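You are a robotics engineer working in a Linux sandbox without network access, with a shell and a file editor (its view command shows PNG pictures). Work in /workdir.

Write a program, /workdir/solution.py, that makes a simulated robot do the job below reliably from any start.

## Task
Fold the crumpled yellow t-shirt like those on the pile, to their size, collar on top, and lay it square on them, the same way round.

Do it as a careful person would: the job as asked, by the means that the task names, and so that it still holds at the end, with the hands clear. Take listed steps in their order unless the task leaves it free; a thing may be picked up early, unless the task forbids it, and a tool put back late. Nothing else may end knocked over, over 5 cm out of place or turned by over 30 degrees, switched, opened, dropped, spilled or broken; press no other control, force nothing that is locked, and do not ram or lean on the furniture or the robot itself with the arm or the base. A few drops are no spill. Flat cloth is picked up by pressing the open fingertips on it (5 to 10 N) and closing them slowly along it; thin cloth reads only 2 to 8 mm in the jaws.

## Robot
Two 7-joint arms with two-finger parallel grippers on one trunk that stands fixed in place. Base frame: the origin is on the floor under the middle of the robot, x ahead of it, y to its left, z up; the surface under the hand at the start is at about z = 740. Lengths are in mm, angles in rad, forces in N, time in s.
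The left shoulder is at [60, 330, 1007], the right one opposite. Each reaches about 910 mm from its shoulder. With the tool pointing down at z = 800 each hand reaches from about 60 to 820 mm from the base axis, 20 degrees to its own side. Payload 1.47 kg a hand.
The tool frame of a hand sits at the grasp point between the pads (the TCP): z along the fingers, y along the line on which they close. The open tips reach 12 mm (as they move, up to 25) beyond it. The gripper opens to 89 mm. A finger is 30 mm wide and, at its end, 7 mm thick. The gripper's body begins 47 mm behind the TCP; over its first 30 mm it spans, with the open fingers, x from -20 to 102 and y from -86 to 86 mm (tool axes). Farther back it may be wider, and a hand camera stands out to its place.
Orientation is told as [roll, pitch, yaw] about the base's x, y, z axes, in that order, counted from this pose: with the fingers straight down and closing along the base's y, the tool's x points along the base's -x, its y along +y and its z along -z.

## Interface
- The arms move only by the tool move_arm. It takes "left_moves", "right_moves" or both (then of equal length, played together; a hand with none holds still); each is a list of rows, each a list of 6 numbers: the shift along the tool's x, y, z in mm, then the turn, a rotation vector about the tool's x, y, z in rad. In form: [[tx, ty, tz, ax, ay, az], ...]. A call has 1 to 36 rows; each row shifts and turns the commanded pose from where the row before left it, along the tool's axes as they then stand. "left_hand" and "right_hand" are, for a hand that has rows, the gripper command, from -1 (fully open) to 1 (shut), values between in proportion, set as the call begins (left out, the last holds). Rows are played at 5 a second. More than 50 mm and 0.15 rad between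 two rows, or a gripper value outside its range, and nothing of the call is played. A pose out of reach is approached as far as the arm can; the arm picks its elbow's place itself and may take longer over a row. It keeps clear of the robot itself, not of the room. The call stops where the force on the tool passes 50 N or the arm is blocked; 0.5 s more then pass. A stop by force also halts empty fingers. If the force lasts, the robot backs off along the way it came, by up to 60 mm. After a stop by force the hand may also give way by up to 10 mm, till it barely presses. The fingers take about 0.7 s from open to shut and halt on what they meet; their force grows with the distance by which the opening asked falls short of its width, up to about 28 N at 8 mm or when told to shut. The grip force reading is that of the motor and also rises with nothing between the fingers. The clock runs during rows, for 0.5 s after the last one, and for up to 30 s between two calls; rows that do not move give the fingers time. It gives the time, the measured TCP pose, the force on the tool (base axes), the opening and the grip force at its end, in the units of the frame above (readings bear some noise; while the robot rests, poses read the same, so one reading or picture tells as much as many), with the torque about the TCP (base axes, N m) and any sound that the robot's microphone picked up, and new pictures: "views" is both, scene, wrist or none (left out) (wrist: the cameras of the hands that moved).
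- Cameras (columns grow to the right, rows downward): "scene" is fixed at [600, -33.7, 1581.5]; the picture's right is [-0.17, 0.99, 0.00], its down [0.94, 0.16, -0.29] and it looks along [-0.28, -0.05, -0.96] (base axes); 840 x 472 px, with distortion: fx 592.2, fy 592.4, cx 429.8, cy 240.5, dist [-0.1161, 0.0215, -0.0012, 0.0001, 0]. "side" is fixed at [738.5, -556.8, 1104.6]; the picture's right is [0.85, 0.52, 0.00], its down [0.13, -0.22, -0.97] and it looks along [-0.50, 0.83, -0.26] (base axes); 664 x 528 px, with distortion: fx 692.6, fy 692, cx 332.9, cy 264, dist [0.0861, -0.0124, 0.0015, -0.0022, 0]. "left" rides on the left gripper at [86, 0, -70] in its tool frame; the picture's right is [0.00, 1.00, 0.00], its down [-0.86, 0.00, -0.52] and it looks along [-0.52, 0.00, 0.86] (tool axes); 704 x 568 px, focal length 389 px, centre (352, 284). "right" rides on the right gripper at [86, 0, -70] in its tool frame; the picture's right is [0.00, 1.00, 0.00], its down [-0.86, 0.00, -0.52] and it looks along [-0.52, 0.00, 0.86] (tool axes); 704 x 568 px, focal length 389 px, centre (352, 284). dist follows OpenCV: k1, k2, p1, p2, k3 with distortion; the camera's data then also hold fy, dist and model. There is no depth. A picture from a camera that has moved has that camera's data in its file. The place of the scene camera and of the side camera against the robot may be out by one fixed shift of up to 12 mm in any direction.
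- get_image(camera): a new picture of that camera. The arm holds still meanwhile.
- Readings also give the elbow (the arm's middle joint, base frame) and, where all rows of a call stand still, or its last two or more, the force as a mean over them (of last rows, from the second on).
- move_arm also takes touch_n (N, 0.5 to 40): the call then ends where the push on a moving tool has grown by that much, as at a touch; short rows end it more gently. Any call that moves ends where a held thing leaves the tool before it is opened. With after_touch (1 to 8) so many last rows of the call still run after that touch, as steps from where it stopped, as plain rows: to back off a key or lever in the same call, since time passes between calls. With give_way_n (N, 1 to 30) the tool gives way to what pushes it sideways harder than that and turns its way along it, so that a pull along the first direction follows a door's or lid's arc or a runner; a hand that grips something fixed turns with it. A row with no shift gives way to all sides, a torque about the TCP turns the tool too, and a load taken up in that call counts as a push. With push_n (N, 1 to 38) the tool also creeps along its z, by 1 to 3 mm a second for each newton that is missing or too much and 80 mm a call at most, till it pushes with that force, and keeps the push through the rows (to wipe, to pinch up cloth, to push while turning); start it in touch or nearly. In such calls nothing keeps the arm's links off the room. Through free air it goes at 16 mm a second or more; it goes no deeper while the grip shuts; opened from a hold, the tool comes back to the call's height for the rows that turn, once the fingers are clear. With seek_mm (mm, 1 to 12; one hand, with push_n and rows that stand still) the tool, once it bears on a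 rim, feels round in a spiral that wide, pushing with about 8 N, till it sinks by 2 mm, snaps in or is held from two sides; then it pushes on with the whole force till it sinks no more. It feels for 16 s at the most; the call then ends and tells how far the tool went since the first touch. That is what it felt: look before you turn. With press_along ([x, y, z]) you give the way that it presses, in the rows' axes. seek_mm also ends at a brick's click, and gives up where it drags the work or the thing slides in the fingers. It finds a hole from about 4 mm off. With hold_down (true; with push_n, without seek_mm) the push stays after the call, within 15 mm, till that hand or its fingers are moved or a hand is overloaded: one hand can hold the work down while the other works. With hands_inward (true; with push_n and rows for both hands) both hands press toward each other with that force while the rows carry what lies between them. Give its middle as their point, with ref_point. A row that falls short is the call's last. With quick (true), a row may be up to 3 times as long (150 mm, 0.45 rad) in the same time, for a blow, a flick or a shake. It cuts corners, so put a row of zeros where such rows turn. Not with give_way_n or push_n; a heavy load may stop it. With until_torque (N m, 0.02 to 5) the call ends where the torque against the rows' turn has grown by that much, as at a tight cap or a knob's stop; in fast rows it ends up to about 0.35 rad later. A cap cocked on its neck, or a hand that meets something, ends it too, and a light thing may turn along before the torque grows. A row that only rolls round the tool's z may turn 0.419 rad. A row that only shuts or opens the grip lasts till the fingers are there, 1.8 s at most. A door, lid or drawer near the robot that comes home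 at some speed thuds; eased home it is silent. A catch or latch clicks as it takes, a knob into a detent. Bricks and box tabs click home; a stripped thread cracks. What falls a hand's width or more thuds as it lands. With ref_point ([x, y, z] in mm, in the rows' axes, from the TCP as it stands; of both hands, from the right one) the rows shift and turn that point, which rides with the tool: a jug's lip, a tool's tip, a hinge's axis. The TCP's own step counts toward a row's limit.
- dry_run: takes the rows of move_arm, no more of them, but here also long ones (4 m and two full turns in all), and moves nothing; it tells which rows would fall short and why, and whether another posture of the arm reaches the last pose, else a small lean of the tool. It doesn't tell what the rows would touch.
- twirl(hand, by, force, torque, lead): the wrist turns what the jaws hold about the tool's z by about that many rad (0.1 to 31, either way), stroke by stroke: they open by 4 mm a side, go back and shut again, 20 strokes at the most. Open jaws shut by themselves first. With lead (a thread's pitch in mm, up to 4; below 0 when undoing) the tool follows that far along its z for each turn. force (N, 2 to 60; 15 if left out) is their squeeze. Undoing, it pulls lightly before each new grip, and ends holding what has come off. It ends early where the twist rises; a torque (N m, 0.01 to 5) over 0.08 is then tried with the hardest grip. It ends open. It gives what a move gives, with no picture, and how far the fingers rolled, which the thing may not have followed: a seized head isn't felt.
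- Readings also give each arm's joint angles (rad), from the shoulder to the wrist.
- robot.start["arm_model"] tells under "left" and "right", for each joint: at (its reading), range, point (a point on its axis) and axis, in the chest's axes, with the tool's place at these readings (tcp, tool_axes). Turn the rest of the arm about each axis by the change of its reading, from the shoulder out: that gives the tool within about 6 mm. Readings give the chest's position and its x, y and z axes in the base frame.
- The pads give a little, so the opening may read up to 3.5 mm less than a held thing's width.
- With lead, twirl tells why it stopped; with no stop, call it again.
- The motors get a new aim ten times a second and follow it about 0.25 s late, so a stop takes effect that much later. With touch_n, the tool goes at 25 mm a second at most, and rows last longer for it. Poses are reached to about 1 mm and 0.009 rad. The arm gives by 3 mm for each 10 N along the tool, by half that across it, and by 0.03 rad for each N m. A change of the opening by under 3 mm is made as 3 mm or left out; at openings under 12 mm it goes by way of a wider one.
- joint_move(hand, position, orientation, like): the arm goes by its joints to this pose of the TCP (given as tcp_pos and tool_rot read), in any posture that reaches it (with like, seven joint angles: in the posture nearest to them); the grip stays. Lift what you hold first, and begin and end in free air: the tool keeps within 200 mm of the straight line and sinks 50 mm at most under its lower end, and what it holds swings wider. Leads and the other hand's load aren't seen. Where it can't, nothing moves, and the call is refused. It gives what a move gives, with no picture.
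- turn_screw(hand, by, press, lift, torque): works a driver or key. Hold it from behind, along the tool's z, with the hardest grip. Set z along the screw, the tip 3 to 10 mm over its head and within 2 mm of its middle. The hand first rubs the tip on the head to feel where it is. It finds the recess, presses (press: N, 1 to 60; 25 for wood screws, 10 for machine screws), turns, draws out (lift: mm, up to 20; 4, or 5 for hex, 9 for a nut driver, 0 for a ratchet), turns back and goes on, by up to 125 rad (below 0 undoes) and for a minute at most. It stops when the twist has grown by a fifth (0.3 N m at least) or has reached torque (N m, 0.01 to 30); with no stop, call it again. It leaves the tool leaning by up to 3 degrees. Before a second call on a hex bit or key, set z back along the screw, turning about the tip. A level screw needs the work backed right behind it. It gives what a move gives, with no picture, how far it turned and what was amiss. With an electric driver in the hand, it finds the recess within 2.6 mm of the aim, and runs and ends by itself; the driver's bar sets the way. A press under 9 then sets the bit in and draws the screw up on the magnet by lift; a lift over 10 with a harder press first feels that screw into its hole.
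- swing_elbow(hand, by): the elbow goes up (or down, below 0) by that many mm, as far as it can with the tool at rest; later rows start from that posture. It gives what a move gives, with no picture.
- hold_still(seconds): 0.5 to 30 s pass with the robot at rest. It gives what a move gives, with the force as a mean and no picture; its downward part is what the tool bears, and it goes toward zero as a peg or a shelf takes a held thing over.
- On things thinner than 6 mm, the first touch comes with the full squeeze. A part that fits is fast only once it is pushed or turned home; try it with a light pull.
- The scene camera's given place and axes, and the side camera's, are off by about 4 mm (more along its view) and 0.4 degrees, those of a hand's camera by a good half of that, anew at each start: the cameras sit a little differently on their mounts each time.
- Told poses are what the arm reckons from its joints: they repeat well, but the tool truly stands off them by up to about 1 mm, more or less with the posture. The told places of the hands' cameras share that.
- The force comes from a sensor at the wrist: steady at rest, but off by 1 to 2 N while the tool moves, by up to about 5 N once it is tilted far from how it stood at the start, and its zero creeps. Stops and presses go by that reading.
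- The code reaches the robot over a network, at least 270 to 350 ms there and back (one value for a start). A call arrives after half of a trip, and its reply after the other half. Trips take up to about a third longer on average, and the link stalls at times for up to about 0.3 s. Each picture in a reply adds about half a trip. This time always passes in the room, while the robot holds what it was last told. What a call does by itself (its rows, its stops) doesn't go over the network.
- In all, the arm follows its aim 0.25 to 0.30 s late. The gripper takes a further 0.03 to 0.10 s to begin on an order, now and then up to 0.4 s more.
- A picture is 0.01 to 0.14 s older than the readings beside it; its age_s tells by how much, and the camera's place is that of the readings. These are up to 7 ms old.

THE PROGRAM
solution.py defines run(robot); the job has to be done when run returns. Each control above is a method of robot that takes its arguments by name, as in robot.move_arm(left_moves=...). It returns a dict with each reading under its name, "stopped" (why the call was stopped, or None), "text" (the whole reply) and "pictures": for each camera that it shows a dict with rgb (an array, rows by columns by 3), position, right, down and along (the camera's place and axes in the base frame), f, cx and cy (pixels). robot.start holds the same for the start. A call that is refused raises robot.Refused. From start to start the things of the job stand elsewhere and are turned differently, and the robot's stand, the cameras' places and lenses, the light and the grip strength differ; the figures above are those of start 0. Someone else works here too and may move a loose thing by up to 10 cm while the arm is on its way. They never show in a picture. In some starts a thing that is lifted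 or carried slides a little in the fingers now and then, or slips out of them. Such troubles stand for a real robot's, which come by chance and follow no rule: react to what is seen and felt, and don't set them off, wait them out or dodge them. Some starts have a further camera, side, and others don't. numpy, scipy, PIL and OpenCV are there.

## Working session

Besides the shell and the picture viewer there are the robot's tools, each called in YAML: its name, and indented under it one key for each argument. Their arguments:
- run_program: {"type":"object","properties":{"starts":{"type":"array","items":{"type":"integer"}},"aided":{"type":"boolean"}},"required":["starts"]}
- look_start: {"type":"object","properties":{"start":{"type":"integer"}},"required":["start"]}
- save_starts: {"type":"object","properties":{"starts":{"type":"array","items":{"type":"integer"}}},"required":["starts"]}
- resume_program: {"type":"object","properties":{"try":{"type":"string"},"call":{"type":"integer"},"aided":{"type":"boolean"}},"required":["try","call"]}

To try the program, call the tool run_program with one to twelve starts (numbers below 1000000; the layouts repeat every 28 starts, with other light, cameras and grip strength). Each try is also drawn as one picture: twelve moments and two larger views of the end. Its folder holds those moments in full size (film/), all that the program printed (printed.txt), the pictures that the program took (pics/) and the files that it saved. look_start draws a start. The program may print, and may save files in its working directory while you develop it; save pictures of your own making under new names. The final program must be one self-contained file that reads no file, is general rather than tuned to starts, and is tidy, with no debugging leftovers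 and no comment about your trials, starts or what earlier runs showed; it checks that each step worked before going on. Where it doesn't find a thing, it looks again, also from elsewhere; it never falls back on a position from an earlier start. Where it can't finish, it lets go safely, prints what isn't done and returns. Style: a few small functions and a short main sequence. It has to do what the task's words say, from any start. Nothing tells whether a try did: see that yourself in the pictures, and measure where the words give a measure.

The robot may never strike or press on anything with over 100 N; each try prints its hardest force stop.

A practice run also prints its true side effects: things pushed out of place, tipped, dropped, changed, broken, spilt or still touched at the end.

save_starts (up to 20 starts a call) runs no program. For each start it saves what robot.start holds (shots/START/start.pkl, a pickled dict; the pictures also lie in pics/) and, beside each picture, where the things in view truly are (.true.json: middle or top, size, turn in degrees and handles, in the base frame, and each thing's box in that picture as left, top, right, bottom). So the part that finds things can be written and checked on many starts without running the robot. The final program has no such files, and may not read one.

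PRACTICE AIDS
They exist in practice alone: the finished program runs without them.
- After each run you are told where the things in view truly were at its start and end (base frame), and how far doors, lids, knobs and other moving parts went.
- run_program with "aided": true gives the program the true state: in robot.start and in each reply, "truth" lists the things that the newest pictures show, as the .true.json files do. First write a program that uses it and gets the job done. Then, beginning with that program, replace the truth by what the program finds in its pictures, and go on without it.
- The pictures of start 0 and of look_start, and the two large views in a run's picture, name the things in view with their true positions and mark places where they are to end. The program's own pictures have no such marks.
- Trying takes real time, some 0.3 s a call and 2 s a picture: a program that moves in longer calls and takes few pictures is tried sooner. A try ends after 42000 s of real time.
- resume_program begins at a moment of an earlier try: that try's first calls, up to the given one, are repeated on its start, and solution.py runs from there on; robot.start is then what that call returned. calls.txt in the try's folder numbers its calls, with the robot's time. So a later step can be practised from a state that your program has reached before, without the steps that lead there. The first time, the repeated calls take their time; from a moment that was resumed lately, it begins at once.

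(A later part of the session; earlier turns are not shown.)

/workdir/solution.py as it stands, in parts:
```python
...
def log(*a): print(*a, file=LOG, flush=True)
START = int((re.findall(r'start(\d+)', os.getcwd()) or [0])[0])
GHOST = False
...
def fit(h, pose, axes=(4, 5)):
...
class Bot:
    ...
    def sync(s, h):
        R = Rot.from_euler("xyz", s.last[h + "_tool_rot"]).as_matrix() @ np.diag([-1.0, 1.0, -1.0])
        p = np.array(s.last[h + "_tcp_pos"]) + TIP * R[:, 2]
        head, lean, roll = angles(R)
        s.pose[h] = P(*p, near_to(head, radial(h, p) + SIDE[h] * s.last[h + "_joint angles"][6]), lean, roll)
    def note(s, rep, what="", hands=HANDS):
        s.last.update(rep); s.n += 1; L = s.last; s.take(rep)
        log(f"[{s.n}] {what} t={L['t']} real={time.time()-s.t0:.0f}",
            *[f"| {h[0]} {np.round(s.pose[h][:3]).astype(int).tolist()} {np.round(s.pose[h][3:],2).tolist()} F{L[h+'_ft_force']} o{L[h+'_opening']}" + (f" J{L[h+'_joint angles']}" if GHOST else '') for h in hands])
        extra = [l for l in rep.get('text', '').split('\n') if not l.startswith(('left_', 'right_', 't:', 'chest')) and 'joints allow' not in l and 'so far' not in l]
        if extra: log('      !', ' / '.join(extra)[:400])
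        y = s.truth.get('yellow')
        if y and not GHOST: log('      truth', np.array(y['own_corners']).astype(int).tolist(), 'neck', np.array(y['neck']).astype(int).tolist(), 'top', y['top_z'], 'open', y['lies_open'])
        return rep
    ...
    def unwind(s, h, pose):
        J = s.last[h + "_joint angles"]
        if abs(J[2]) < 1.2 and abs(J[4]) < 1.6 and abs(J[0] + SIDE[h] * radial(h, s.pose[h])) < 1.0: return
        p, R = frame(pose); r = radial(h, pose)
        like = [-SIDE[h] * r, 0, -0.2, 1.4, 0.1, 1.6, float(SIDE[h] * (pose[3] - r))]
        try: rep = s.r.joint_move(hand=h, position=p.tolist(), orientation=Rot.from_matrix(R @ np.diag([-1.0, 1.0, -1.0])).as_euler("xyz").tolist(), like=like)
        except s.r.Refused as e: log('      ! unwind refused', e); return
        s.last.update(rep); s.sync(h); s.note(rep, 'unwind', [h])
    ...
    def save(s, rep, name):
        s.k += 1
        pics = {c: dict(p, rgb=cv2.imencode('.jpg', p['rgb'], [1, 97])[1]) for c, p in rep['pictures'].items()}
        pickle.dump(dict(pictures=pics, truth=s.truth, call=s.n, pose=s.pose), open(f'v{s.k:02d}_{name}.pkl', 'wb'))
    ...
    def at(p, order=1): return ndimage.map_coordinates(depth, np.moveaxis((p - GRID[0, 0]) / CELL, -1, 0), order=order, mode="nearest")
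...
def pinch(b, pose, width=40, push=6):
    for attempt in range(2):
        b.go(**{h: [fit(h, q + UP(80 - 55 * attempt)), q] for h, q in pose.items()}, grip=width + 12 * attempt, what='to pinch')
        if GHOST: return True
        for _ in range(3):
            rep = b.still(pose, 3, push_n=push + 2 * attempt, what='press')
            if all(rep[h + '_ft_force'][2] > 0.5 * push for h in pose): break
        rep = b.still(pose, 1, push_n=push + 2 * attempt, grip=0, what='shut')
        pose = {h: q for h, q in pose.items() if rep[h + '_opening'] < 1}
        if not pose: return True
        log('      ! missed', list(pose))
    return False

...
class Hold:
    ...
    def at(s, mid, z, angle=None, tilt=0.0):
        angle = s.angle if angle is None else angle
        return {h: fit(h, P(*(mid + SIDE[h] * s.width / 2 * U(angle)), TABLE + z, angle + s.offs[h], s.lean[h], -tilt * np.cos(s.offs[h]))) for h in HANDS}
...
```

View /tmp/a.png

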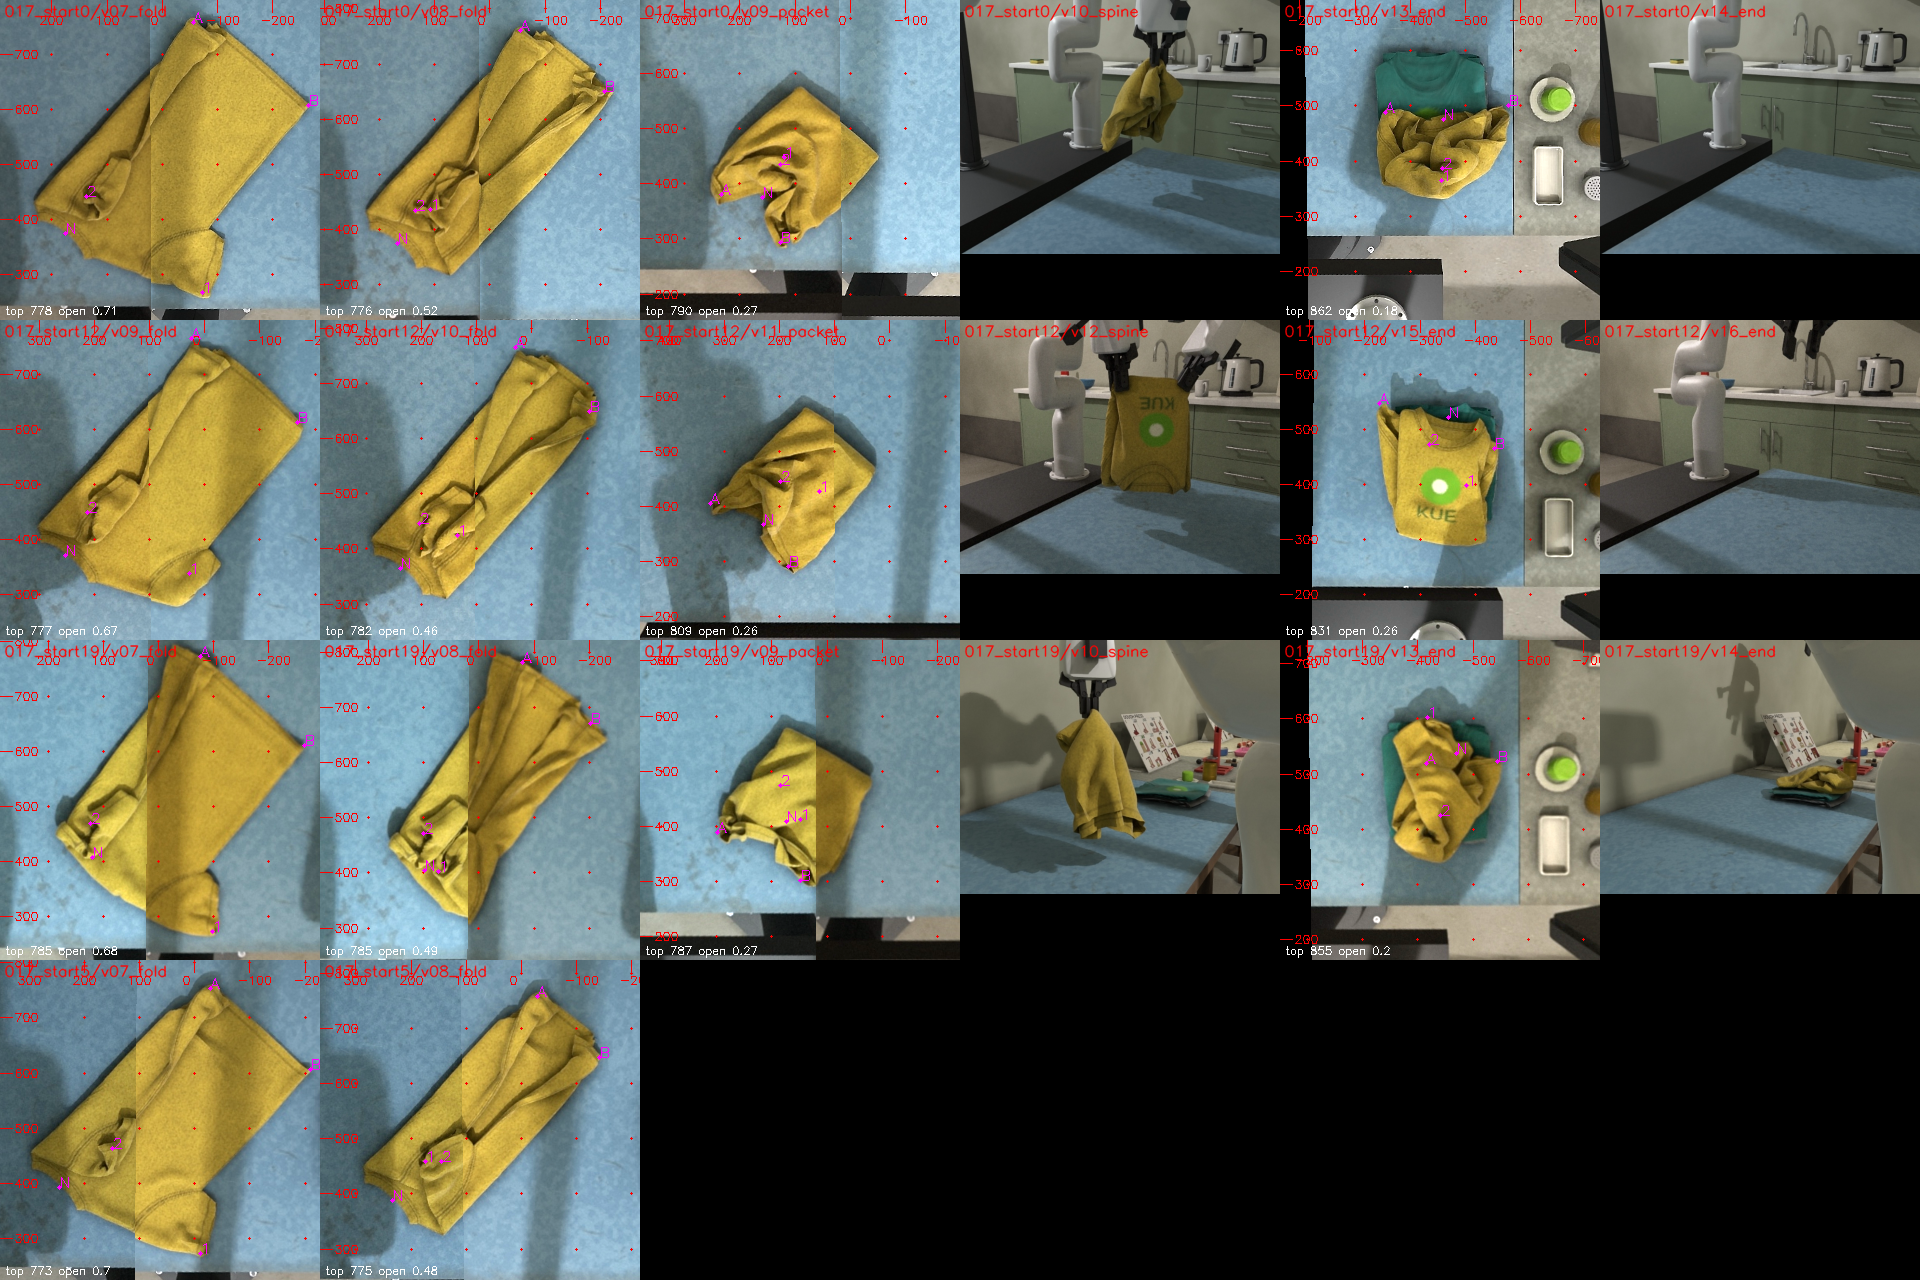

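```bash
cd /workdir
cat > dev/main.py <<'EOF'
"""Folds the crumpled t-shirt and lays it on the pile.

The shirt is hung by its sleeves and laid out back up, lifted by the hem till the collar falls
open, folded at both sides and in half, and then carried by that fold onto the pile, which turns
it collar up. A hand's pose is [x, y, z of the fingertips, heading, lean, roll]: the fingers
close across the heading, lean points them along it and roll to its left.
"""
import cv2
import numpy as np
from scipy import ndimage, optimize
from scipy.spatial.transform import Rotation

PI = np.pi
HANDS = ("left", "right")
SIDE = {"left": 1, "right": -1}
FLIP = np.diag([1.0, -1.0, -1.0])
TABLE = 740.0
PILE_HEIGHT = 41.0
FINGERTIP = 25.0
CELL = 2.0
GRID = np.float32(np.stack(np.meshgrid(np.arange(100, 1160, CELL), np.arange(-900, 900, CELL), indexing="ij"), -1))
# Half the shirt's outline: mm down from the top of the collar, mm across from the middle.
PATTERN = np.array([(14, 0), (11, 30), (0, 58), (10, 65), (52, 155), (90, 217), (135, 261), (212, 205), (201, 172)], float)
LENGTH, HALF_WIDTH, HALF_FOLDED = 475, 169, 108
# The path on which hanging cloth is laid down taut: share of the way left, share of the height.
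LAY = np.array([(1.0, 1.04), (0.79, 0.93), (0.54, 0.70), (0.29, 0.38), (0.10, 0.11)])


class Setback(Exception):
    """A step didn't work."""


# ---- Geometry

def unit(angle):
    return np.array([np.cos(angle), np.sin(angle)])


def bearing(vector):
    return float(np.arctan2(vector[1], vector[0]))


def nearest(angle, to, period=2 * PI):
    return angle + period * np.round((to - angle) / period)


def place(frame, points):
    """Points given in a frame (x, y, turn) on the table, in the base frame."""
    return np.asarray(points, float) @ np.array([unit(frame[2]), unit(frame[2] + PI / 2)]) + frame[:2]


def within(frame, points):
    """The reverse of place."""
    return (points - frame[:2]) @ np.array([unit(frame[2]), unit(frame[2] + PI / 2)]).T


def pose(xy, height, heading=0.0, lean=0.0, roll=0.0):
    return np.array([*xy, TABLE + height, heading, lean, roll], float)


def shifted(p, xy=(0, 0), up=0.0, tilt=(0, 0)):
    """The pose moved, and its fingers tilted towards a direction on the table."""
    return p + [*xy, up, 0, unit(p[3]) @ tilt, unit(p[3] + PI / 2) @ tilt]


def tool(p):
    """The TCP and the tool's axes."""
    axes = Rotation.from_euler("ZXY", [p[3], p[5], -p[4]]).as_matrix() @ FLIP
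    return p[:3] - FINGERTIP * axes[:, 2], axes


def attitude(axes):
    heading, roll, pitch = Rotation.from_matrix(axes @ FLIP).as_euler("ZXY")
    return heading, -pitch, roll


def outward(hand, xy):
    return bearing([xy[0] - 60, xy[1] - 330 * SIDE[hand]])


def spare_reach(hand, p):
    tcp, axes = tool(p)
    wrist = tcp - 247 * axes[:, 2] - [60, 330 * SIDE[hand], 1007]
    along = wrist @ axes[:, 2]
    return 649 - np.hypot(along, np.linalg.norm(wrist - along * axes[:, 2]) - 76)


def reachable(hand, p, free=(4, 5)):
    """The pose, tilted just so far that the arm is neither stretched nor cramped."""
    p, margin = p.copy(), np.clip(0.25 * (p[2] - TABLE) - 4, 10, 32)
    p[3] = np.clip(p[3], outward(hand, p) - 2.85, outward(hand, p) + 2.85)
    for _ in range(40):
        now = spare_reach(hand, p)
        lack = np.clip(now, margin, 445) - now
        if abs(lack) < 0.5:
            break
        slope = np.array([100 * (spare_reach(hand, p + 0.01 * np.eye(6)[i]) - now) * (i in free) for i in range(6)])
        size = np.linalg.norm(slope)
        if size < 25:
            break
        p += np.clip(lack / size, -0.05, 0.05) * slope / size
    return p


def pinch_pose(hand, xy, heading, lean=0.0):
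    """Both fingertips on the table; far out, the hand turns a little so that leaning gains reach."""
    towards = nearest(outward(hand, xy), heading) - heading
    for give in np.arange(0, 0.65, 0.1):
        p = reachable(hand, pose(xy, 8, heading + np.clip(towards, -give, give), lean), free=(4,))
        if spare_reach(hand, p) > 9 and p[4] < max(lean, 0.5) + give + 0.01:
            break
    return shifted(p, up=15 * abs(np.sin(p[4])))


def view_pose(hand, target, apart, lean):
    """The hand's camera high over the table, looking at it from the hand's own side."""
    aim = np.array([target[0], target[1] + SIDE[hand] * apart, TABLE])
    for k in np.arange(0, 1, 0.04):
        camera = (1 - k) * (aim + [0, 0, 590]) + k * np.array([400, SIDE[hand] * 250, 1200])
        axes = Rotation.align_vectors([aim - camera], [[0, 0, -1]])[0].as_matrix() @ tool(pose((0, 0), 0, -SIDE[hand] * PI / 2, lean))[1]
        p = np.array([*(camera - axes @ [86, 0, -70 - FINGERTIP]), *attitude(axes)])
        if spare_reach(hand, p) > 25:
            break
    return p


def subdivide(paths, steps, turn):
    """Paths (hands x stations x 6) with stations put in, so that no row is too long."""
    stations, limits = [paths[:, 0]], []
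    for a, b, step in zip(paths.swapaxes(0, 1), paths.swapaxes(0, 1)[1:], steps):
        swing = max(Rotation.from_matrix(tool(p)[1].T @ tool(q)[1]).magnitude() for p, q in zip(a, b))
        swing = max(swing, np.linalg.norm((b - a)[:, 3:], axis=1).max())
        way = np.linalg.norm((b - a)[:, :3], axis=1).max() + FINGERTIP * np.linalg.norm((b - a)[:, 4:], axis=1).max()
        n = int(np.ceil(max(way / step, swing / turn, 0.5)))
        stations += list(np.linspace(a, b, n + 1)[1:])
        limits += [step] * n
    return np.stack(stations, 1), np.array(limits)


def rows(path):
    frames = [tool(p) for p in path]
    return [[*map(float, a.T @ (q - p)), *map(float, Rotation.from_matrix(a.T @ b).as_rotvec())]
            for (p, a), (q, b) in zip(frames, frames[1:])]


# ---- The arms

class Arms:
    def __init__(self, robot):
        self.robot, self.read, self.at, self.holding = robot, dict(robot.start), {}, set()
        for hand in HANDS:
            self.sync(hand)

    def sync(self, hand):
        axes = Rotation.from_euler("xyz", self.read[hand + "_tool_rot"]).as_matrix() @ np.diag([-1.0, 1.0, -1.0])
        tip = self.read[hand + "_tcp_pos"] + FINGERTIP * axes[:, 2]
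        heading, lean, roll = attitude(axes)
        wound = outward(hand, tip) + SIDE[hand] * self.read[hand + "_joint angles"][6]
        self.at[hand] = np.array([*tip, nearest(heading, wound), lean, roll])

    def move(self, goals, step=48, rest=0, opening=None, **options):
        """Takes each hand through its pose or poses, and checks that it still has what it held."""
        paths = np.array([[self.at[hand], *np.atleast_2d(goal)] for hand, goal in goals.items()])
        paths, steps = subdivide(paths, [step] * (paths.shape[1] - 1), 0.125)
        paths = np.array([[p if np.allclose(p, path[0]) else reachable(hand, p) for p in path] for hand, path in zip(goals, paths)])
        paths = subdivide(paths, np.minimum(1.25 * steps, 49.5), 0.148)[0]
        paths = np.concatenate([paths] + [paths[:, -1:]] * rest, 1)
        if opening is not None:
            options.update({hand + "_hand": 1 - 2 * opening / 89 for hand in goals})
        for first in range(0, paths.shape[1] - 1, 36):
            parts = dict(zip(goals, paths[:, first:first + 37]))
            reply = self.robot.move_arm(**{hand + "_moves": rows(part) for hand, part in parts.items()}, **options)
            self.read.update(reply)
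            for hand, part in parts.items():
                self.at[hand] = part[-1]
                if reply["stopped"] or "push_n" in options or np.linalg.norm(tool(part[-1])[0] - reply[hand + "_tcp_pos"]) > 6:
                    self.sync(hand)
            note(self, reply, goals)  #DEV
            if GHOST: continue  #DEV
            if any(reply[hand + "_opening"] < 0.5 for hand in self.holding):
                raise Setback("the shirt slipped from the fingers")
            if reply["stopped"]:
                break
        return reply

    def stay(self, hands, count, **options):
        return self.move({hand: self.at[hand] for hand in hands}, rest=count - 1, **options)

    def pinch(self, poses, width, push=6):
        """Presses the open fingertips on the cloth and shuts them; a hand that missed tries wider."""
        for attempt in range(2):
            self.move({hand: [shifted(p, up=25 if attempt else 80), p] for hand, p in poses.items()}, opening=width + 12 * attempt)
            if GHOST: return  #DEV
            for _ in range(3):
                reply = self.stay(poses, 3, push_n=push)
                if all(reply[hand + "_ft_force"][2] > 0.5 * push for hand in poses):
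                    break
            reply = self.stay(poses, 1, push_n=push, opening=0)
            self.holding |= {hand for hand in poses if reply[hand + "_opening"] > 1}
            poses = {hand: p for hand, p in poses.items() if hand not in self.holding}
            if not poses:
                return
            log('      ! missed', list(poses))  #DEV
        raise Setback("the fingers didn't catch the cloth")

    def release(self, hands, width=30, stroke=None):
        """Opens the fingers and draws them out, stroking the cloth's edge flat if asked."""
        self.holding -= set(hands)
        self.stay(hands, 1, opening=width)
        out = {hand: shifted(self.at[hand], stroke, 8) if stroke is not None else
               self.at[hand] - [*(45 * tool(self.at[hand])[1][:, 2]), 0, 0, 0] for hand in hands}
        self.move({hand: [p, shifted(p, up=60)] for hand, p in out.items()})

    def unwind(self, hand, p):
        """Goes to the pose by the joints if the arm has twisted itself up."""
        joints, out = self.read[hand + "_joint angles"], outward(hand, p)
        if abs(joints[2]) < 1.2 and abs(joints[4]) < 1.6 and abs(joints[0] + SIDE[hand] * outward(hand, self.at[hand])) < 1:
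            return
        tcp, axes = tool(p)
        try:
            self.read.update(self.robot.joint_move(
                hand=hand, position=tcp.tolist(), like=[-SIDE[hand] * out, 0, -0.2, 1.4, 0.1, 1.6, float(SIDE[hand] * (p[3] - out))],
                orientation=Rotation.from_matrix(axes @ np.diag([-1.0, 1.0, -1.0])).as_euler("xyz").tolist()))
        except self.robot.Refused:
            log('      ! unwind refused')  #DEV
            return
        self.sync(hand)
        note(self, self.read, [hand], False)  #DEV

    def look(self, target, hands=HANDS, apart=150, lean=0.33):
        poses = {hand: view_pose(hand, target, apart, lean) for hand in hands}
        for hand, p in poses.items():
            self.unwind(hand, p)
        self.move(poses, opening=89)
        if GHOST: return []  #DEV
        return [self.robot.get_image(camera=hand)["pictures"][hand] for hand in hands]


class Hold:
    """Both hands on one taut line of the cloth, moved as one."""

    def __init__(self, arms, slack=0.0):
        left, right = arms.at["left"][:2], arms.at["right"][:2]
        self.arms, self.middle, self.width = arms, (left + right) / 2, np.linalg.norm(left - right) - slack
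        self.turn = nearest(bearing(left - right) - PI / 2, 0)
        self.grips = {hand: (arms.at[hand][3] - self.turn, arms.at[hand][4]) for hand in HANDS}

    def station(self, hand, middle, height, turn=0.0, tilt=0.0):
        heading, lean = self.grips[hand]
        p = pose(middle + SIDE[hand] * self.width / 2 * unit(turn + PI / 2), height, turn + heading, lean)
        return shifted(p, tilt=tilt * unit(turn))

    def carry(self, stations, **options):
        self.arms.move({hand: [self.station(hand, *s) for s in stations] for hand in HANDS}, **options)


# ---- Seeing

def colours(picture, height):
    """What lies where on a level plane, by its colour."""
    ray = np.dstack([GRID, np.full(GRID.shape[:2], TABLE + height)]) - picture["position"]
    depth = np.maximum(ray @ picture["along"], 1)
    column, row = (np.float32(picture[c] + picture["f"] * (ray @ picture[axis]) / depth) for c, axis in (("cx", "right"), ("cy", "down")))
    rgb = cv2.remap(cv2.GaussianBlur(picture["rgb"], (0, 0), 0.7), column, row, cv2.INTER_LINEAR)
    r, g, b = np.moveaxis(np.log(np.float32(rgb) + 6), -1, 0)
    warm = (r + g) / 2 - b
    return {"shirt": (warm > 0.5) & (g - r < 0.05) | (warm > 0.45) & (g - r > 0.15), "print": (warm > 0.45) & (g - r > 0.15),
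            "pile": (g - r > 0.4) & (g - b > -0.03) & (warm < 0.3), "mat": (b - r > 0.12) & (b - g > 0.02)}


def patch(pictures, kind, but, height):
    """The largest patch of one kind that no picture shows to be something else."""
    views = [colours(picture, height) for picture in pictures]
    mask = np.any([v[kind] for v in views], 0) & ~np.any([v[other] for v in views for other in but], 0)
    mask = cv2.morphologyEx(cv2.medianBlur(np.uint8(mask), 3), cv2.MORPH_CLOSE, np.ones((3, 3), np.uint8))
    contours = cv2.findContours(mask, cv2.RETR_EXTERNAL, cv2.CHAIN_APPROX_NONE)[0]
    filled = np.zeros_like(mask)
    if contours:
        cv2.drawContours(filled, [max(contours, key=cv2.contourArea)], 0, 1, -1)
    return filled > 0


def shirt_mask(pictures, height=4):
    return patch(pictures, "shirt", ("mat", "pile"), height)


def tip(points, score, inset=18):
    """Where to pinch the point of the outline that scores highest, and the way it points."""
    end = points[np.argmax(score)]
    way = bearing(end - points[np.linalg.norm(points - end, axis=1) < 55].mean(0))
    return end - inset * unit(way), way


def trace(corners, step):
    corners = np.asarray(corners, float)
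    return np.vstack([np.linspace(a, b, max(1, round(np.linalg.norm(b - a) / step)), endpoint=False) for a, b in zip(corners, corners[1:])])


def match(mask, edge, inner, about):
    """The frame, turned about so, in which a piece of the pattern lies on the outline, and each point's miss."""
    depth = CELL * (cv2.distanceTransform(np.uint8(mask), cv2.DIST_L2, 5) - cv2.distanceTransform(np.uint8(~mask), cv2.DIST_L2, 5))

    def miss(points, order=1):
        return ndimage.map_coordinates(depth, np.moveaxis((points - GRID[0, 0]) / CELL, -1, 0), order=order, mode="nearest")

    rim, tries = GRID[mask & ~ndimage.binary_erosion(mask)][::3], []
    for turn in about + np.radians(np.arange(-30, 31, 3)):
        turned = place([0, 0, turn], np.vstack([edge, inner]))
        for k in (len(edge) // 4, 3 * len(edge) // 4):
            off = miss(rim[:, None] + (turned - turned[k]), 0)
            cost = np.minimum(np.abs(off[:, :len(edge)]), 20).mean(1) + 20 * (off[:, len(edge):] < 0).mean(1)
            tries.append((cost.min(), *(rim[cost.argmin()] - turned[k]), turn))
    best = min((optimize.least_squares(lambda f: miss(place(f, edge)), t[1:], loss="cauchy", f_scale=3, x_scale=[1, 1, 0.005])
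                for t in sorted(tries)[:6]), key=lambda fit: fit.cost)
    return best.x, np.minimum(np.abs(best.fun), 30)


def find_hem(mask, about):
    edge = trace([(320, HALF_WIDTH), (LENGTH, HALF_WIDTH), (LENGTH, -HALF_WIDTH), (320, -HALF_WIDTH)], 12)
    frame, miss = match(mask, edge, [(260, 120), (260, -120), (420, 100), (420, -100)], about)
    log('hem', frame, miss.mean())  #DEV
    return frame, miss.mean()


def find_body(mask, about, halves):
    """The shirt's frame, given how far it reaches to each side, and the misses at its top and below."""
    top, below = [], []
    for side, half in halves.items():
        reach = min(half, 150) - 10
        top.append(trace([*PATTERN[:4], (10 + (reach - 65) * 0.467, reach)], 6) * [1, side])
        below.append(trace([(230 if half > 150 else 60, half), (LENGTH, half), (LENGTH, 0)], 14) * [1, side])
    frame, miss = match(mask, np.vstack(top + below), [(80, 60), (80, -60), (400, 60), (400, -60)], about)
    count = sum(map(len, top))
    log('body', frame, miss[:count].mean(), miss[count:].mean())  #DEV
    return frame, miss[:count].mean(), miss[count:].mean()


def see_shirt(arms, target, **view):
    pictures = arms.look(target, **view)
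    if GHOST: return ghost_mask()  #DEV
    keep(arms, pictures)  #DEV
    mask = shirt_mask(pictures)
    if mask.sum() * CELL ** 2 < 8000:
        raise Setback("the shirt isn't where it should be")
    return mask


def see_body(arms, expected, halves):
    expect(expected, halves)  #DEV
    mask = see_shirt(arms, place(expected, (LENGTH / 2, 0)))
    return (mask, *find_body(mask, expected[2], halves))


class Room:
    """Where the pile is, and where there is room on the mat."""

    def __init__(self, arms):
        if GHOST: self.pile = np.array(PILES[LAYOUT], float)  #DEV
        if GHOST: arms.look((520, HEAPS[LAYOUT][1] - 100))  #DEV
        if not GHOST:  #DEV
         mask = shirt_mask([arms.robot.start["pictures"][hand] for hand in HANDS])
         pictures = arms.look((520, GRID[mask].mean(0)[1] - 100))
         keep(arms, pictures)  #DEV
         self.pile = np.array(cv2.minAreaRect(GRID[patch(pictures, "pile", ("mat",), PILE_HEIGHT - 6)])[0])
        self.near, self.left = self.pile[0] - 251, self.pile[1] + 843
        middle = np.clip(30 + 0.5 * (self.near - 190), self.pile[1] + 400, self.left - 290)
        self.collar = np.array([max(self.near + 12, 270 - 0.3 * max(middle - 100, 0)), middle])
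        log('room', self.pile, self.collar)  #DEV


# ---- The steps

def take_sleeves(arms, room):
    """Hangs the shirt by its outermost tip, trails it on the table and pinches the tail's right end."""
    expect('heap')  #DEV
    points = GRID[see_shirt(arms, (room.near + 290, room.pile[1] + 450))]
    xy, way = tip(points, np.linalg.norm(points - points.mean(0), axis=1) + 0.1 * points[:, 1])
    arms.move({"right": pose((380, min(room.collar[1] - 400, -300)), 360, 0.8, 0.2)})
    arms.pinch({"left": pinch_pose("left", xy, nearest(way, 0))}, 40)
    start, drag = np.array([max(room.near + 80, 320), np.clip(-130, room.pile[1] + 290, room.left - 440)]), 0.6
    arms.move({"left": [shifted(arms.at["left"], up=100), pose(start, 600, 0.1, 1)]}, rest=2)
    arms.move({"left": [pose(start + far * unit(drag), *rest) for far, *rest in ((185, 555, 0.4, 1), (370, 480, 0.6, 1), (560, 370, 0.2, 0.85))]}, step=40)
    expect('tail', start + 330 * unit(drag))  #DEV
    points = GRID[see_shirt(arms, start + 330 * unit(drag), hands=["right"], apart=230, lean=0.6)]
    xy, way = tip(points, points @ unit(drag + PI + 0.4))
    p = pinch_pose("right", xy, nearest(way, 0.8, PI), 0.25)
    arms.move({"right": shifted(p, (-40, -130), 130)})
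    arms.pinch({"right": p}, 40)


def lay_out(arms, room):
    """Stretches the shirt between its sleeves and lays it down towards the robot."""
    end, drop = room.collar + (100, 0), 355
    hold = Hold(arms)
    hold.grips = {hand: (nearest(PI / 2, heading, PI), 0) for hand, (heading, _) in hold.grips.items()}
    hold.width = min(hold.width, 430)
    arms.move({hand: [shifted(arms.at[hand], up=70 * (hand == "right")), hold.station(hand, end + (260, 0), drop + 20)] for hand in HANDS})
    arms.move({hand: shifted(arms.at[hand], (0, SIDE[hand] * (130 - 95 * GHOST))) for hand in HANDS}, step=5, touch_n=3)
    hold.width = Hold(arms, 5).width
    log('width', hold.width)  #DEV
    hold.carry([(end + (left * (drop + 25), 0), high * drop) for left, high in LAY] + [(end, 14)], step=40)
    arms.release(HANDS)


def open_collar(arms, room):
    """Lifts the hem till the top of the shirt, which lies folded back, falls open; lays it down again."""
    expect('laid', np.r_[room.collar - (40, 0), 0])  #DEV
    mask = see_shirt(arms, room.collar + (260, 0))
    hem, miss = find_hem(mask, 0)
    if miss > 7:
        raise Setback("the shirt didn't spread out")
    inside = within(hem, GRID[mask])
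    fold = inside[np.abs(inside[:, 1]) < 60, 0].min()
    log('fold', fold)  #DEV
    arms.pinch({hand: pinch_pose(hand, place(hem, (LENGTH - 20, SIDE[hand] * 148)), hem[2], 0.2) for hand in HANDS}, 32)
    hold, end = Hold(arms, -2), room.collar + (LENGTH - 20, 0)
    top, height = place(hem, (fold + V['du'], 0)), (LENGTH - 20 - fold + V['dz']) / LAY[0, 1]
    hold.carry([(hold.middle + left * (top - hold.middle), 8 + high * height, hold.turn) for left, high in LAY[::-1]], step=35, rest=3)
    snap(arms, 'up')  #DEV
    hold.carry([(end + left * (top - end), high * height, left * hold.turn) for left, high in LAY[1:]] + [(end, 14)], step=35)
    arms.release(HANDS)


def arc(p, line, out, share, rise):
    """The pose after that share of half a turn about a fold line; out points from the line to the pose."""
    radius, angle = (p[:2] - line) @ out, share * PI
    p = shifted(p, radius * (np.cos(angle) - 1) * out)
    p[2] = TABLE + 8 + 0.85 * radius * np.sin(angle) + (rise - 8) * share
    return p


def fold_side(arms, mask, body, side, drag):
    """Turns one side over by its sleeve and hem corner, after drawing the shirt that far to this side."""
    near, far = HANDS[::side]
    out = side * unit(body[2] + PI / 2)
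    points = GRID[mask][within(body, GRID[mask])[:, 0] < 230]
    sleeve = tip(points, points @ (out - 0.3 * unit(body[2])), 17)[0]
    arms.pinch({near: pinch_pose(near, sleeve, body[2], 0.25),
                far: pinch_pose(far, place(body, (LENGTH - 20, side * (HALF_WIDTH - 16))), body[2], 0.1)}, 30)
    line, start = place(body, (0, side * HALF_FOLDED)), dict(arms.at)
    stations = [(0.15, 0)] + [(share, drag) for share in np.linspace(0.15, 1, 8)]
    tilts = {far: 0.7, near: -0.25}
    arms.move({hand: [shifted(arc(start[hand], line, out, share, 24), slide * out, tilt=tilts[hand] * share * out) for share, slide in stations]
               for hand in HANDS}, step=25)
    snap(arms, 'over')  #DEV
    arms.release([far], stroke=-35 * out if V['wipe'] else None)
    arms.move({far: pose(place(body, (330, -side * 330)), 300, body[2], 0.3)})
    if V['retilt']:
        arms.move({near: shifted(arms.at[near], tilt=0.85 * out)})
    arms.release([near], stroke=-45 * out if V['wipe'] else None)
    return body + [*(drag * out), 0]


def fold_sides(arms, room):
    halves = {1: HALF_WIDTH, -1: HALF_WIDTH}
    mask, body, top, below = see_body(arms, np.array([*room.collar, 0]), halves)
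    if top > 10 or below > 12:
        raise Setback("the shirt doesn't lie flat")
    first = -1 if body[1] > -10 else 1
    goal = np.clip(first * (45 + 0.4 * (room.near - 190)), room.pile[1] + 290, room.left - 185)
    for side, drag in ((first, max(first * (goal - body[1]), 0)), (-first, 0)):
        body = fold_side(arms, mask, body, side, drag)
        halves[side] = HALF_FOLDED
        mask, body, top, below = see_body(arms, body, halves)
    return mask, body


def fold_half(arms, mask, body):
    """Turns the hem over onto the collar."""
    inside = within(body, GRID[mask])
    edges = dict(zip(HANDS, np.percentile(inside[np.abs(inside[:, 0] - LENGTH + 40) < 15, 1], [99, 1])))
    arms.pinch({hand: pinch_pose(hand, place(body, (LENGTH - 22, edges[hand] - SIDE[hand] * 26)), body[2] - SIDE[hand] * PI / 2, 0.35)
                for hand in HANDS}, 38, 7)
    line, out, start = place(body, (243, 0)), unit(body[2]), dict(arms.at)
    arms.move({hand: [shifted(arc(start[hand], line, out, share, 42), tilt=0.6 * max(2 * share - 1, 0) * out) for share in np.linspace(0, 1, 9)[1:]]
               for hand in HANDS}, step=25)
    snap(arms, 'half')  #DEV
    arms.release(HANDS, stroke=-35 * out if V['wipe'] else None)


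def stack(arms, room, body):
    """Lifts the packet by its fold and lays it on the pile from the far edge to the near one."""
    expect('packet', body)  #DEV
    inside = within(body, GRID[see_shirt(arms, place(body, (160, 0)))])
    spine = np.percentile(inside[:, 0], 99) - 20
    edges = dict(zip(HANDS, np.percentile(inside[np.abs(inside[:, 0] - spine) < 15, 1], [99.5, 0.5])))
    log('spine', spine, edges)  #DEV
    grips = {hand: place(body, (spine, edges[hand] - SIDE[hand] * 22)) for hand in HANDS}
    arms.move({"right": pose(grips["right"] - (60, 100), 260, 0.3 - PI / 2)})
    arms.pinch({hand: pinch_pose(hand, grips[hand], body[2] - PI / 2, lean) for hand, lean in zip(HANDS, (0.6, -0.1))}, 44, 7)
    hold = Hold(arms, -3)
    hold.carry([(hold.middle - back * unit(body[2]), height, hold.turn) for back, height in ((20, 90), (60, 190), (100, 300))], step=30, rest=2)
    snap(arms, 'spine')  #DEV
    corner = room.pile + (-108, hold.width / 2)

    def station(left, height, turn, tilt=0.0):
        lead = corner + 70 * np.array([np.sin(turn), 1 - np.cos(turn)]) + 245 * left * unit(turn)
        return lead - hold.width / 2 * unit(turn + PI / 2), PILE_HEIGHT + height, turn, tilt

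    for turn in np.arange(0, 0.9, 0.05):
        if spare_reach("left", reachable("left", hold.station("left", *station(1, 262, turn)))) > 30:
            break
    log('turn', turn)  #DEV
    hold.carry([station(1, 262, turn)], step=30, rest=3)
    hold.carry([station(left, 8 + high * 224, turn, 0.3 * (1 - left)) for left, high in LAY] +
               [station(0, 26, share * turn, 0.3) for share in (1, 0.5, 0)], step=25)
    snap(arms, 'on')  #DEV
    arms.release(HANDS, 36)
    arms.move({"left": [shifted(arms.at["left"], (0, 100), 80), pose((480, max(room.pile[1] + 450, 50)), 360, -PI / 2, 0.3)]})
    keep(arms, arms.look(room.pile, ["right"], 0))  #DEV
    snap(arms, 'end')  #DEV


def run(robot):
    arms = Arms(robot)
    room = Room(arms)
    try:
        take_sleeves(arms, room)
        lay_out(arms, room)
        open_collar(arms, room)
        mask, body = fold_sides(arms, room)
        fold_half(arms, mask, body)
        stack(arms, room, body)
    except Setback as why:
        print("Not done:", why)
        log('      ! setback', why)  #DEV
        arms.release(HANDS)
EOF
cat > dev/harness.py <<'EOF'

# ======== dev harness
import time, pickle, os, re, inspect
LOG = open('log.txt', 'a')
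def log(*a): print(*[np.round(x, 2).tolist() if isinstance(x, (np.ndarray, float, np.floating)) else x for x in a], file=LOG, flush=True)
START = int((re.findall(r'start(\d+)', os.getcwd()) or [0])[0]); LAYOUT = START % 28
PILES={0:(491,-438),1:(491,-338),2:(541,-338),3:(491,-538),4:(541,-488),5:(491,-338),6:(541,-338),7:(441,-88),8:(491,-438),9:(441,-488),10:(491,-638),11:(491,-438),12:(441,-338),13:(591,-438),14:(491,-238),15:(491,-438),16:(541,-388),17:(441,-388),18:(491,-638),19:(491,-438),20:(491,-488),21:(441,-188),22:(441,-288),23:(591,-538),24:(441,-388),25:(491,-438),26:(591,-438),27:(641,-288)}
HEAPS={0: [562, -3, 540, 141], 1: [471, 67, 450, 211], 2: [632, 141, 648, 287], 3: [516, -102, 565, 35], 4: [522, -3, 507, 143], 5: [496, 166, 501, 312], 6: [533, 54, 526, 200], 7: [487, 427, 527, 568], 8: [483, -25, 492, 120], 9: [428, -56, 420, 90], 10: [554, -242, 545, -96], 11: [583, -15, 606, 130], 12: [484, 50, 461, 194], 13: [581, -29, 596, 117], 14: [471, 208, 438, 350], 15: [520, -47, 480, 94], 16: [561, 4, 604, 144], 17: [553, 94, 503, 231], 18: [572, -162, 621, -24], 19: [462, -10, 412, 127], 20: [475, -86, 416, 48], 21: [472, 316, 452, 460], 22: [410, 160, 458, 298], 23: [598, -144, 624, 0], 24: [508, 65, 566, 199], 25: [473, -4, 530, 130], 26: [594, -13, 647, 123], 27: [645, 217, 638, 363]}
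D = dict(n=0, k=0, t0=time.time(), truth={}, expect=None)
def where():
    names = [f.function for f in inspect.stack(0)[1:]]
    names = names[:names.index('job')] if 'job' in names else names
    return '.'.join(n for n in names[::-1] if n not in ('note', 'move', 'keep', 'stay', 'carry', 'see_shirt', 'see_body', 'run', 'snap') and n[0] != '<')
def take(rep):
    for t in rep.get('truth') or []: D['truth'][t['name'].replace('folded ', '').split()[0]] = t
def note(arms, rep, hands, text=True):
    L = arms.read
    log(f"[{D['n']}] {'L%d ' % LAYOUT if GHOST else ''}{where()} t={L['t']}",
        *[f"| {h[0]} {np.round(arms.at[h][:3]).astype(int).tolist()} {np.round(arms.at[h][3:],2).tolist()} F{L[h+'_ft_force']} o{L[h+'_opening']}" + (f" J{np.round(L[h+'_joint angles'],1).tolist()}" if GHOST else '') for h in hands])
    extra = [l for l in rep.get('text', '').split('\n') if text and not l.startswith(('left_', 'right_', 't:', 'chest')) and 'joints allow' not in l and 'so far' not in l and 'as much as was asked' not in l]
    if extra: log('      !', ' / '.join(extra).replace('out of reach, approached as far as the arm can', '')[:400])
    y = D['truth'].get('yellow')
    if y and not GHOST: log('      truth', np.array(y['own_corners']).astype(int).tolist(), 'neck', np.array(y['neck']).astype(int).tolist(), 'top', y['top_z'], 'open', y['lies_open'])
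def save(arms, pictures, name):
    D['k'] += 1
    pics = {c: dict(p, rgb=cv2.imencode('.jpg', p['rgb'], [1, 97])[1]) for c, p in pictures.items()}
    pickle.dump(dict(pictures=pics, truth=D['truth'], call=D['n'], pose=arms.at), open(f"v{D['k']:02d}_{name}.pkl", 'wb'))
def keep(arms, pictures):
    if not GHOST: save(arms, dict(zip(HANDS[-len(pictures):], pictures)), where().split('.')[-1].strip('_'))
def snap(arms, name):
    if not GHOST and 'side' in arms.robot.start['pictures']: save(arms, arms.robot.get_image(camera='side')['pictures'], name)
def expect(*a): D['expect'] = a
def ghost_mask():
    e = D['expect']; m = np.zeros(GRID.shape[:2], np.uint8)
    if isinstance(e[0], str) and e[0] == 'heap':
        c, t = np.array(HEAPS[LAYOUT], float).reshape(2, 2); poly = place([*c, bearing(t - c)], [(146, 0), (0, 100), (-100, 0), (0, -100)])
    elif isinstance(e[0], str) and e[0] == 'tail': poly = place([*e[1], 0.6], [(-20, 0), (100, 70), (100, -70)])
    elif isinstance(e[0], str) and e[0] == 'laid': poly = place(e[1], [(140, 250), (200, 169), (475, 169), (475, -169), (200, -169), (140, -250)])
    elif isinstance(e[0], str): poly = place(e[1], [(0, 108), (240, 108), (240, -108), (0, -108)])
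    else:
        half = {s: np.array([*PATTERN, (475, 169)] if h > 150 else [*PATTERN[:4], (30, h), (475, h)]) * [1, s] for s, h in e[1].items()}
        poly = place(e[0], np.vstack([half[1], half[-1][::-1]]))
    cv2.fillPoly(m, [np.int32(np.round((poly - GRID[0, 0]) / CELL))[:, ::-1].copy()], 1)
    return m > 0
class Proxy:
    def __init__(s, r): s.r = r; s.start = r.start; s.Refused = r.Refused; take(r.start)
    def __getattr__(s, name):
        def call(**kw):
            rep = getattr(s.r, name)(**kw); D['n'] += 1; take(rep); return rep
        return call
_run = run
def job(robot): _run(robot)
def run(robot):
    global LAYOUT, TABLE, PILE_HEIGHT
    log('variant', V); p = Proxy(robot)
    if not GHOST: return job(p)
    TABLE = 800.0; PILE_HEIGHT = 20.0
    for LAYOUT in GHOSTS[START]:
        job(p); p.start = dict(p.start, **{k: v for k, v in p.get_image(camera='left').items() if k != 'pictures'})
        p.start.update({k: v for k, v in p.hold_still(seconds=0.5).items() if k != 'pictures'})
GHOST = False
EOF
cat > dev/mk2.sh <<'EOF'
#!/bin/bash
# mk2.sh final | mk2.sh real | mk2.sh ghost   (variants in dev/var.py)
cd /workdir
if [ "$1" = final ]; then grep -v '#DEV$' dev/main.py > solution.py
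else cat dev/main.py dev/harness.py dev/var.py > solution.py; [ "$1" = ghost ] && echo "GHOST = True" >> solution.py; fi
python3 -m py_compile solution.py && echo built
EOF
chmod +x dev/mk2.sh
cat > dev/var.py <<'EOF'
ORDER = [0, 1, 2, 5, 6, 8, 11, 12, 16, 17, 19, 24]
K = ORDER.index(START) if START in ORDER else START
V = dict(zip(('dz', 'du'), [(0, 10), (25, 40), (-25, 0), (-10, 60), (40, 10), (15, -20)][K % 6]), wipe=K % 2 == 0, retilt=K // 2 % 2 == 0)
GHOSTS = {27: [0, 2, 7], 55: [12, 13, 10], 83: [14, 23, 27]}
EOF
dev/mk2.sh ghost
```

```text
built
```

run_program:
  starts: [27,55,83]
  aided: true

```text
start 27: the program ran to its end; ended at 541 s after 164 calls; force stops 0; side effects: none; picture: runs/018_start27/film.png
truly, at the start (base frame, mm): yellow t-shirt middle [645.0, 217.0, 766.0], its own corners (two of the hem, then the upper outer ends) [[591.0, 192.0, 746.0], [616.0, 240.0, 742.0], [656.0, 184.0, 741.0], [638.0, 363.0, 747.0]], the middle of its top edge [684.0, 257.0, 742.0], 21% lying open; folded teal t-shirt middle [641.0, -288.0, 771.0], turned -89.0 degrees
truly, at the end (base frame, mm): yellow t-shirt middle [645.0, 217.0, 766.0], its own corners (two of the hem, then the upper outer ends) [[591.0, 192.0, 746.0], [616.0, 240.0, 742.0], [656.0, 184.0, 741.0], [638.0, 363.0, 747.0]], the middle of its top edge [684.0, 257.0, 742.0], 21% lying open

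start 55: the program ran to its end; ended at 543 s after 166 calls; force stops 1, the hardest at 52 N; side effects: none; picture: runs/018_start55/film.png
truly, at the start (base frame, mm): yellow t-shirt middle [645.0, 217.0, 766.0], its own corners (two of the hem, then the upper outer ends) [[591.0, 192.0, 746.0], [616.0, 240.0, 742.0], [656.0, 184.0, 741.0], [638.0, 363.0, 747.0]], the middle of its top edge [684.0, 257.0, 742.0], 21% lying open; folded teal t-shirt middle [641.0, -288.0, 771.0], turned -89.0 degrees; folded grey t-shirt middle [639.0, -296.0, 750.0], turned -91.0 degrees
truly, at the end (base frame, mm): yellow t-shirt middle [645.0, 217.0, 766.0], its own corners (two of the hem, then the upper outer ends) [[591.0, 192.0, 746.0], [616.0, 240.0, 742.0], [656.0, 184.0, 741.0], [638.0, 363.0, 747.0]], the middle of its top edge [684.0, 257.0, 742.0], 21% lying open

start 83: the program ran to its end; ended at 557 s after 164 calls; force stops 0; side effects: none; picture: runs/018_start83/film.png
truly, at the start (base frame, mm): yellow t-shirt middle [645.0, 217.0, 766.0], its own corners (two of the hem, then the upper outer ends) [[591.0, 192.0, 746.0], [616.0, 240.0, 742.0], [656.0, 184.0, 741.0], [638.0, 363.0, 747.0]], the middle of its top edge [684.0, 257.0, 742.0], 21% lying open; folded teal t-shirt middle [641.0, -288.0, 771.0], turned -89.0 degrees; folded grey t-shirt middle [639.0, -296.0, 750.0], turned -91.0 degrees
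truly, at the end (base frame, mm): yellow t-shirt middle [645.0, 217.0, 766.0], its own corners (two of the hem, then the upper outer ends) [[591.0, 192.0, 746.0], [616.0, 240.0, 742.0], [656.0, 184.0, 741.0], [638.0, 363.0, 747.0]], the middle of its top edge [684.0, 257.0, 742.0], 21% lying open
```

```bash
cd /workdir; cat > dev/bang.sh <<'EOF'
#!/bin/bash
for d in /workdir/runs/$1_*; do grep -v '^ *truth' $d/log.txt | grep -B1 -E '^ +!' | grep -v '^--' | sed -E 's/F\[[^]]*\] o[0-9.]+//g; s/ t=[0-9.]+//; s/the arm would meet/meets/g; s/; the commanded pose.*//; s/row [0-9]+ \(row/(row/g; s/, /,/g; s/  +/ /g' | if [ -z "$4" ]; then sed -E 's/J\[[^]]*\]//g'; else cat; fi | awk '/^ !/{print prev $0; prev=""; next}{prev=$0}' | cut -c1-${3:-250} | head -${2:-4} | sed "s/^/${d##*start}: /"; done
EOF
dev/bang.sh 018 14 250; grep -E "^(room|turn)" runs/018*/log.txt | cut -d: -f2 | tr '\n' ' '
```

```text
27: [141] L7 fold_sides.fold_side | l [341,183,861] [0.0,0.14,-0.22]  | r [659,269,839] [0.6,1.5,0.53]  ! the right wrist leant on something,up to 28 N / stopped in row 23 (right hand): the arm was blocked
27: [150] L7 fold_half | l [243,283,853] [-1.57,0.46,0.2]  | r [240,122,849] [1.57,0.35,-0.58]  ! left hand : (row 33: joint 2,4 at its end (1 is at the shoulder); short by 7.0 mm and 0.14 rad)
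55: [77] L13 fold_sides.fold_side | l [804,-197,828] [-0.11,1.01,-0.49]  | r [488,-288,863] [-0.0,0.25,0.04]  ! left hand : (row 11: the arm is stretched; short by 12.0 mm and 0.0 rad)
55: [95] L13 fold_half.release | l [362,1,862] [-1.28,1.01,0.86]  | r [376,-218,873] [1.37,0.82,-0.05]  ! left hand : (row 3: joint 5,7 at its end (1 is at the shoulder); short by 4.0 mm and 0.035 rad)
55: [114] L10 take_sleeves | l [404,-190,1221] [0.66,0.64,-0.5]  ! left hand : (row 16: meets the other arm; short by 17.0 mm and 0.052 rad)
55: [115] L10 take_sleeves | l [458,-143,1326] [0.45,1.16,-0.53]  ! left hand : (row 7: meets the other arm; short by 6.0 mm and 0.052 rad)
55: [120] L10 lay_out | l [510,-100,1282] [-0.13,0.83,-0.37]  | r [602,-83,969] [-0.04,0.17,0.01]  ! right hand : (row 10: meets the other arm; short by 8.0 mm and 0.052 rad) / stopped in row 10 (left hand): the arm was blocked (arm near the other arm)
55: [122] L10 lay_out | l [422,-22,870] [-1.6,0.18,0.04]  | r [431,-147,854] [-1.6,-0.16,-0.05]  ! stopped in row 36 (left hand): the force on the tool passed its limit at 52 N (the readings are from after the stop) (hand on the other arm)
55: [160] L10 stack | l [465,-496,881] [-0.82,1.2,0.01]  | r [575,-636,868] [-0.82,-0.1,0.25]  ! left hand : (row 19: the arm is stretched; short by 19.0 mm and 0.0 rad)
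83: [78] L23 fold_sides.fold_side | l [806,-196,830] [-0.4,1.08,-0.17]  | r [489,-286,862] [0.0,0.25,0.03]  ! left hand : (row 7: the arm is stretched; short by 9.0 mm and 0.0 rad)
83: [132] L27 fold_sides.fold_side | l [858,-114,829] [-0.3,1.07,-0.19]  | r [537,-206,864] [0.01,0.25,0.04]  ! left hand : (row 9: the arm is stretched; short by 6.0 mm and 0.0 rad)
83: [139] L27 fold_sides.fold_side.pinch | l [535,246,892] [0.01,0.26,-0.0]  | r [850,149,904] [0.56,1.14,-0.01]  ! right hand : (row 14: the arm is stretched; short by 10.0 mm and 0.017 rad)
83: [140] L27 fold_sides.fold_side | l [535,239,877] [0.01,0.25,-0.02]  | r [849,147,875] [0.57,1.17,0.02]  ! right hand : (row 2: the arm is stretched; short by 11.0 mm and 0.017 rad)
83: [150] L27 fold_half.release | l [418,92,852] [-1.06,0.99,0.79]  | r [432,-79,844] [1.07,1.08,-0.52]  ! right hand : (row 1: meets the robot's body; short by 21.0 mm and 0.0 rad)
room [491.0, -438.0] [270.0, 55.0] turn 0.0 room [541.0, -338.0] [302.0, 80.0] turn 0.0 room [441.0, -88.0] [206.4, 312.0] turn 0.0 room [441.0, -338.0] [270.0, 62.0] turn 0.0 room [591.0, -438.0] [352.0, 105.0] turn 0.45 room [491.0, -638.0] [270.0, -85.0] turn 0.75 room [491.0, -238.0] [252.0, 162.0] turn 0.0 room [591.0, -538.0] [352.0, 15.0] turn 0.7 room [641.0, -288.0] [402.0, 130.0] turn 0.0 
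```

```bash
cd /workdir; dev/mk2.sh real
```

```text
built
```

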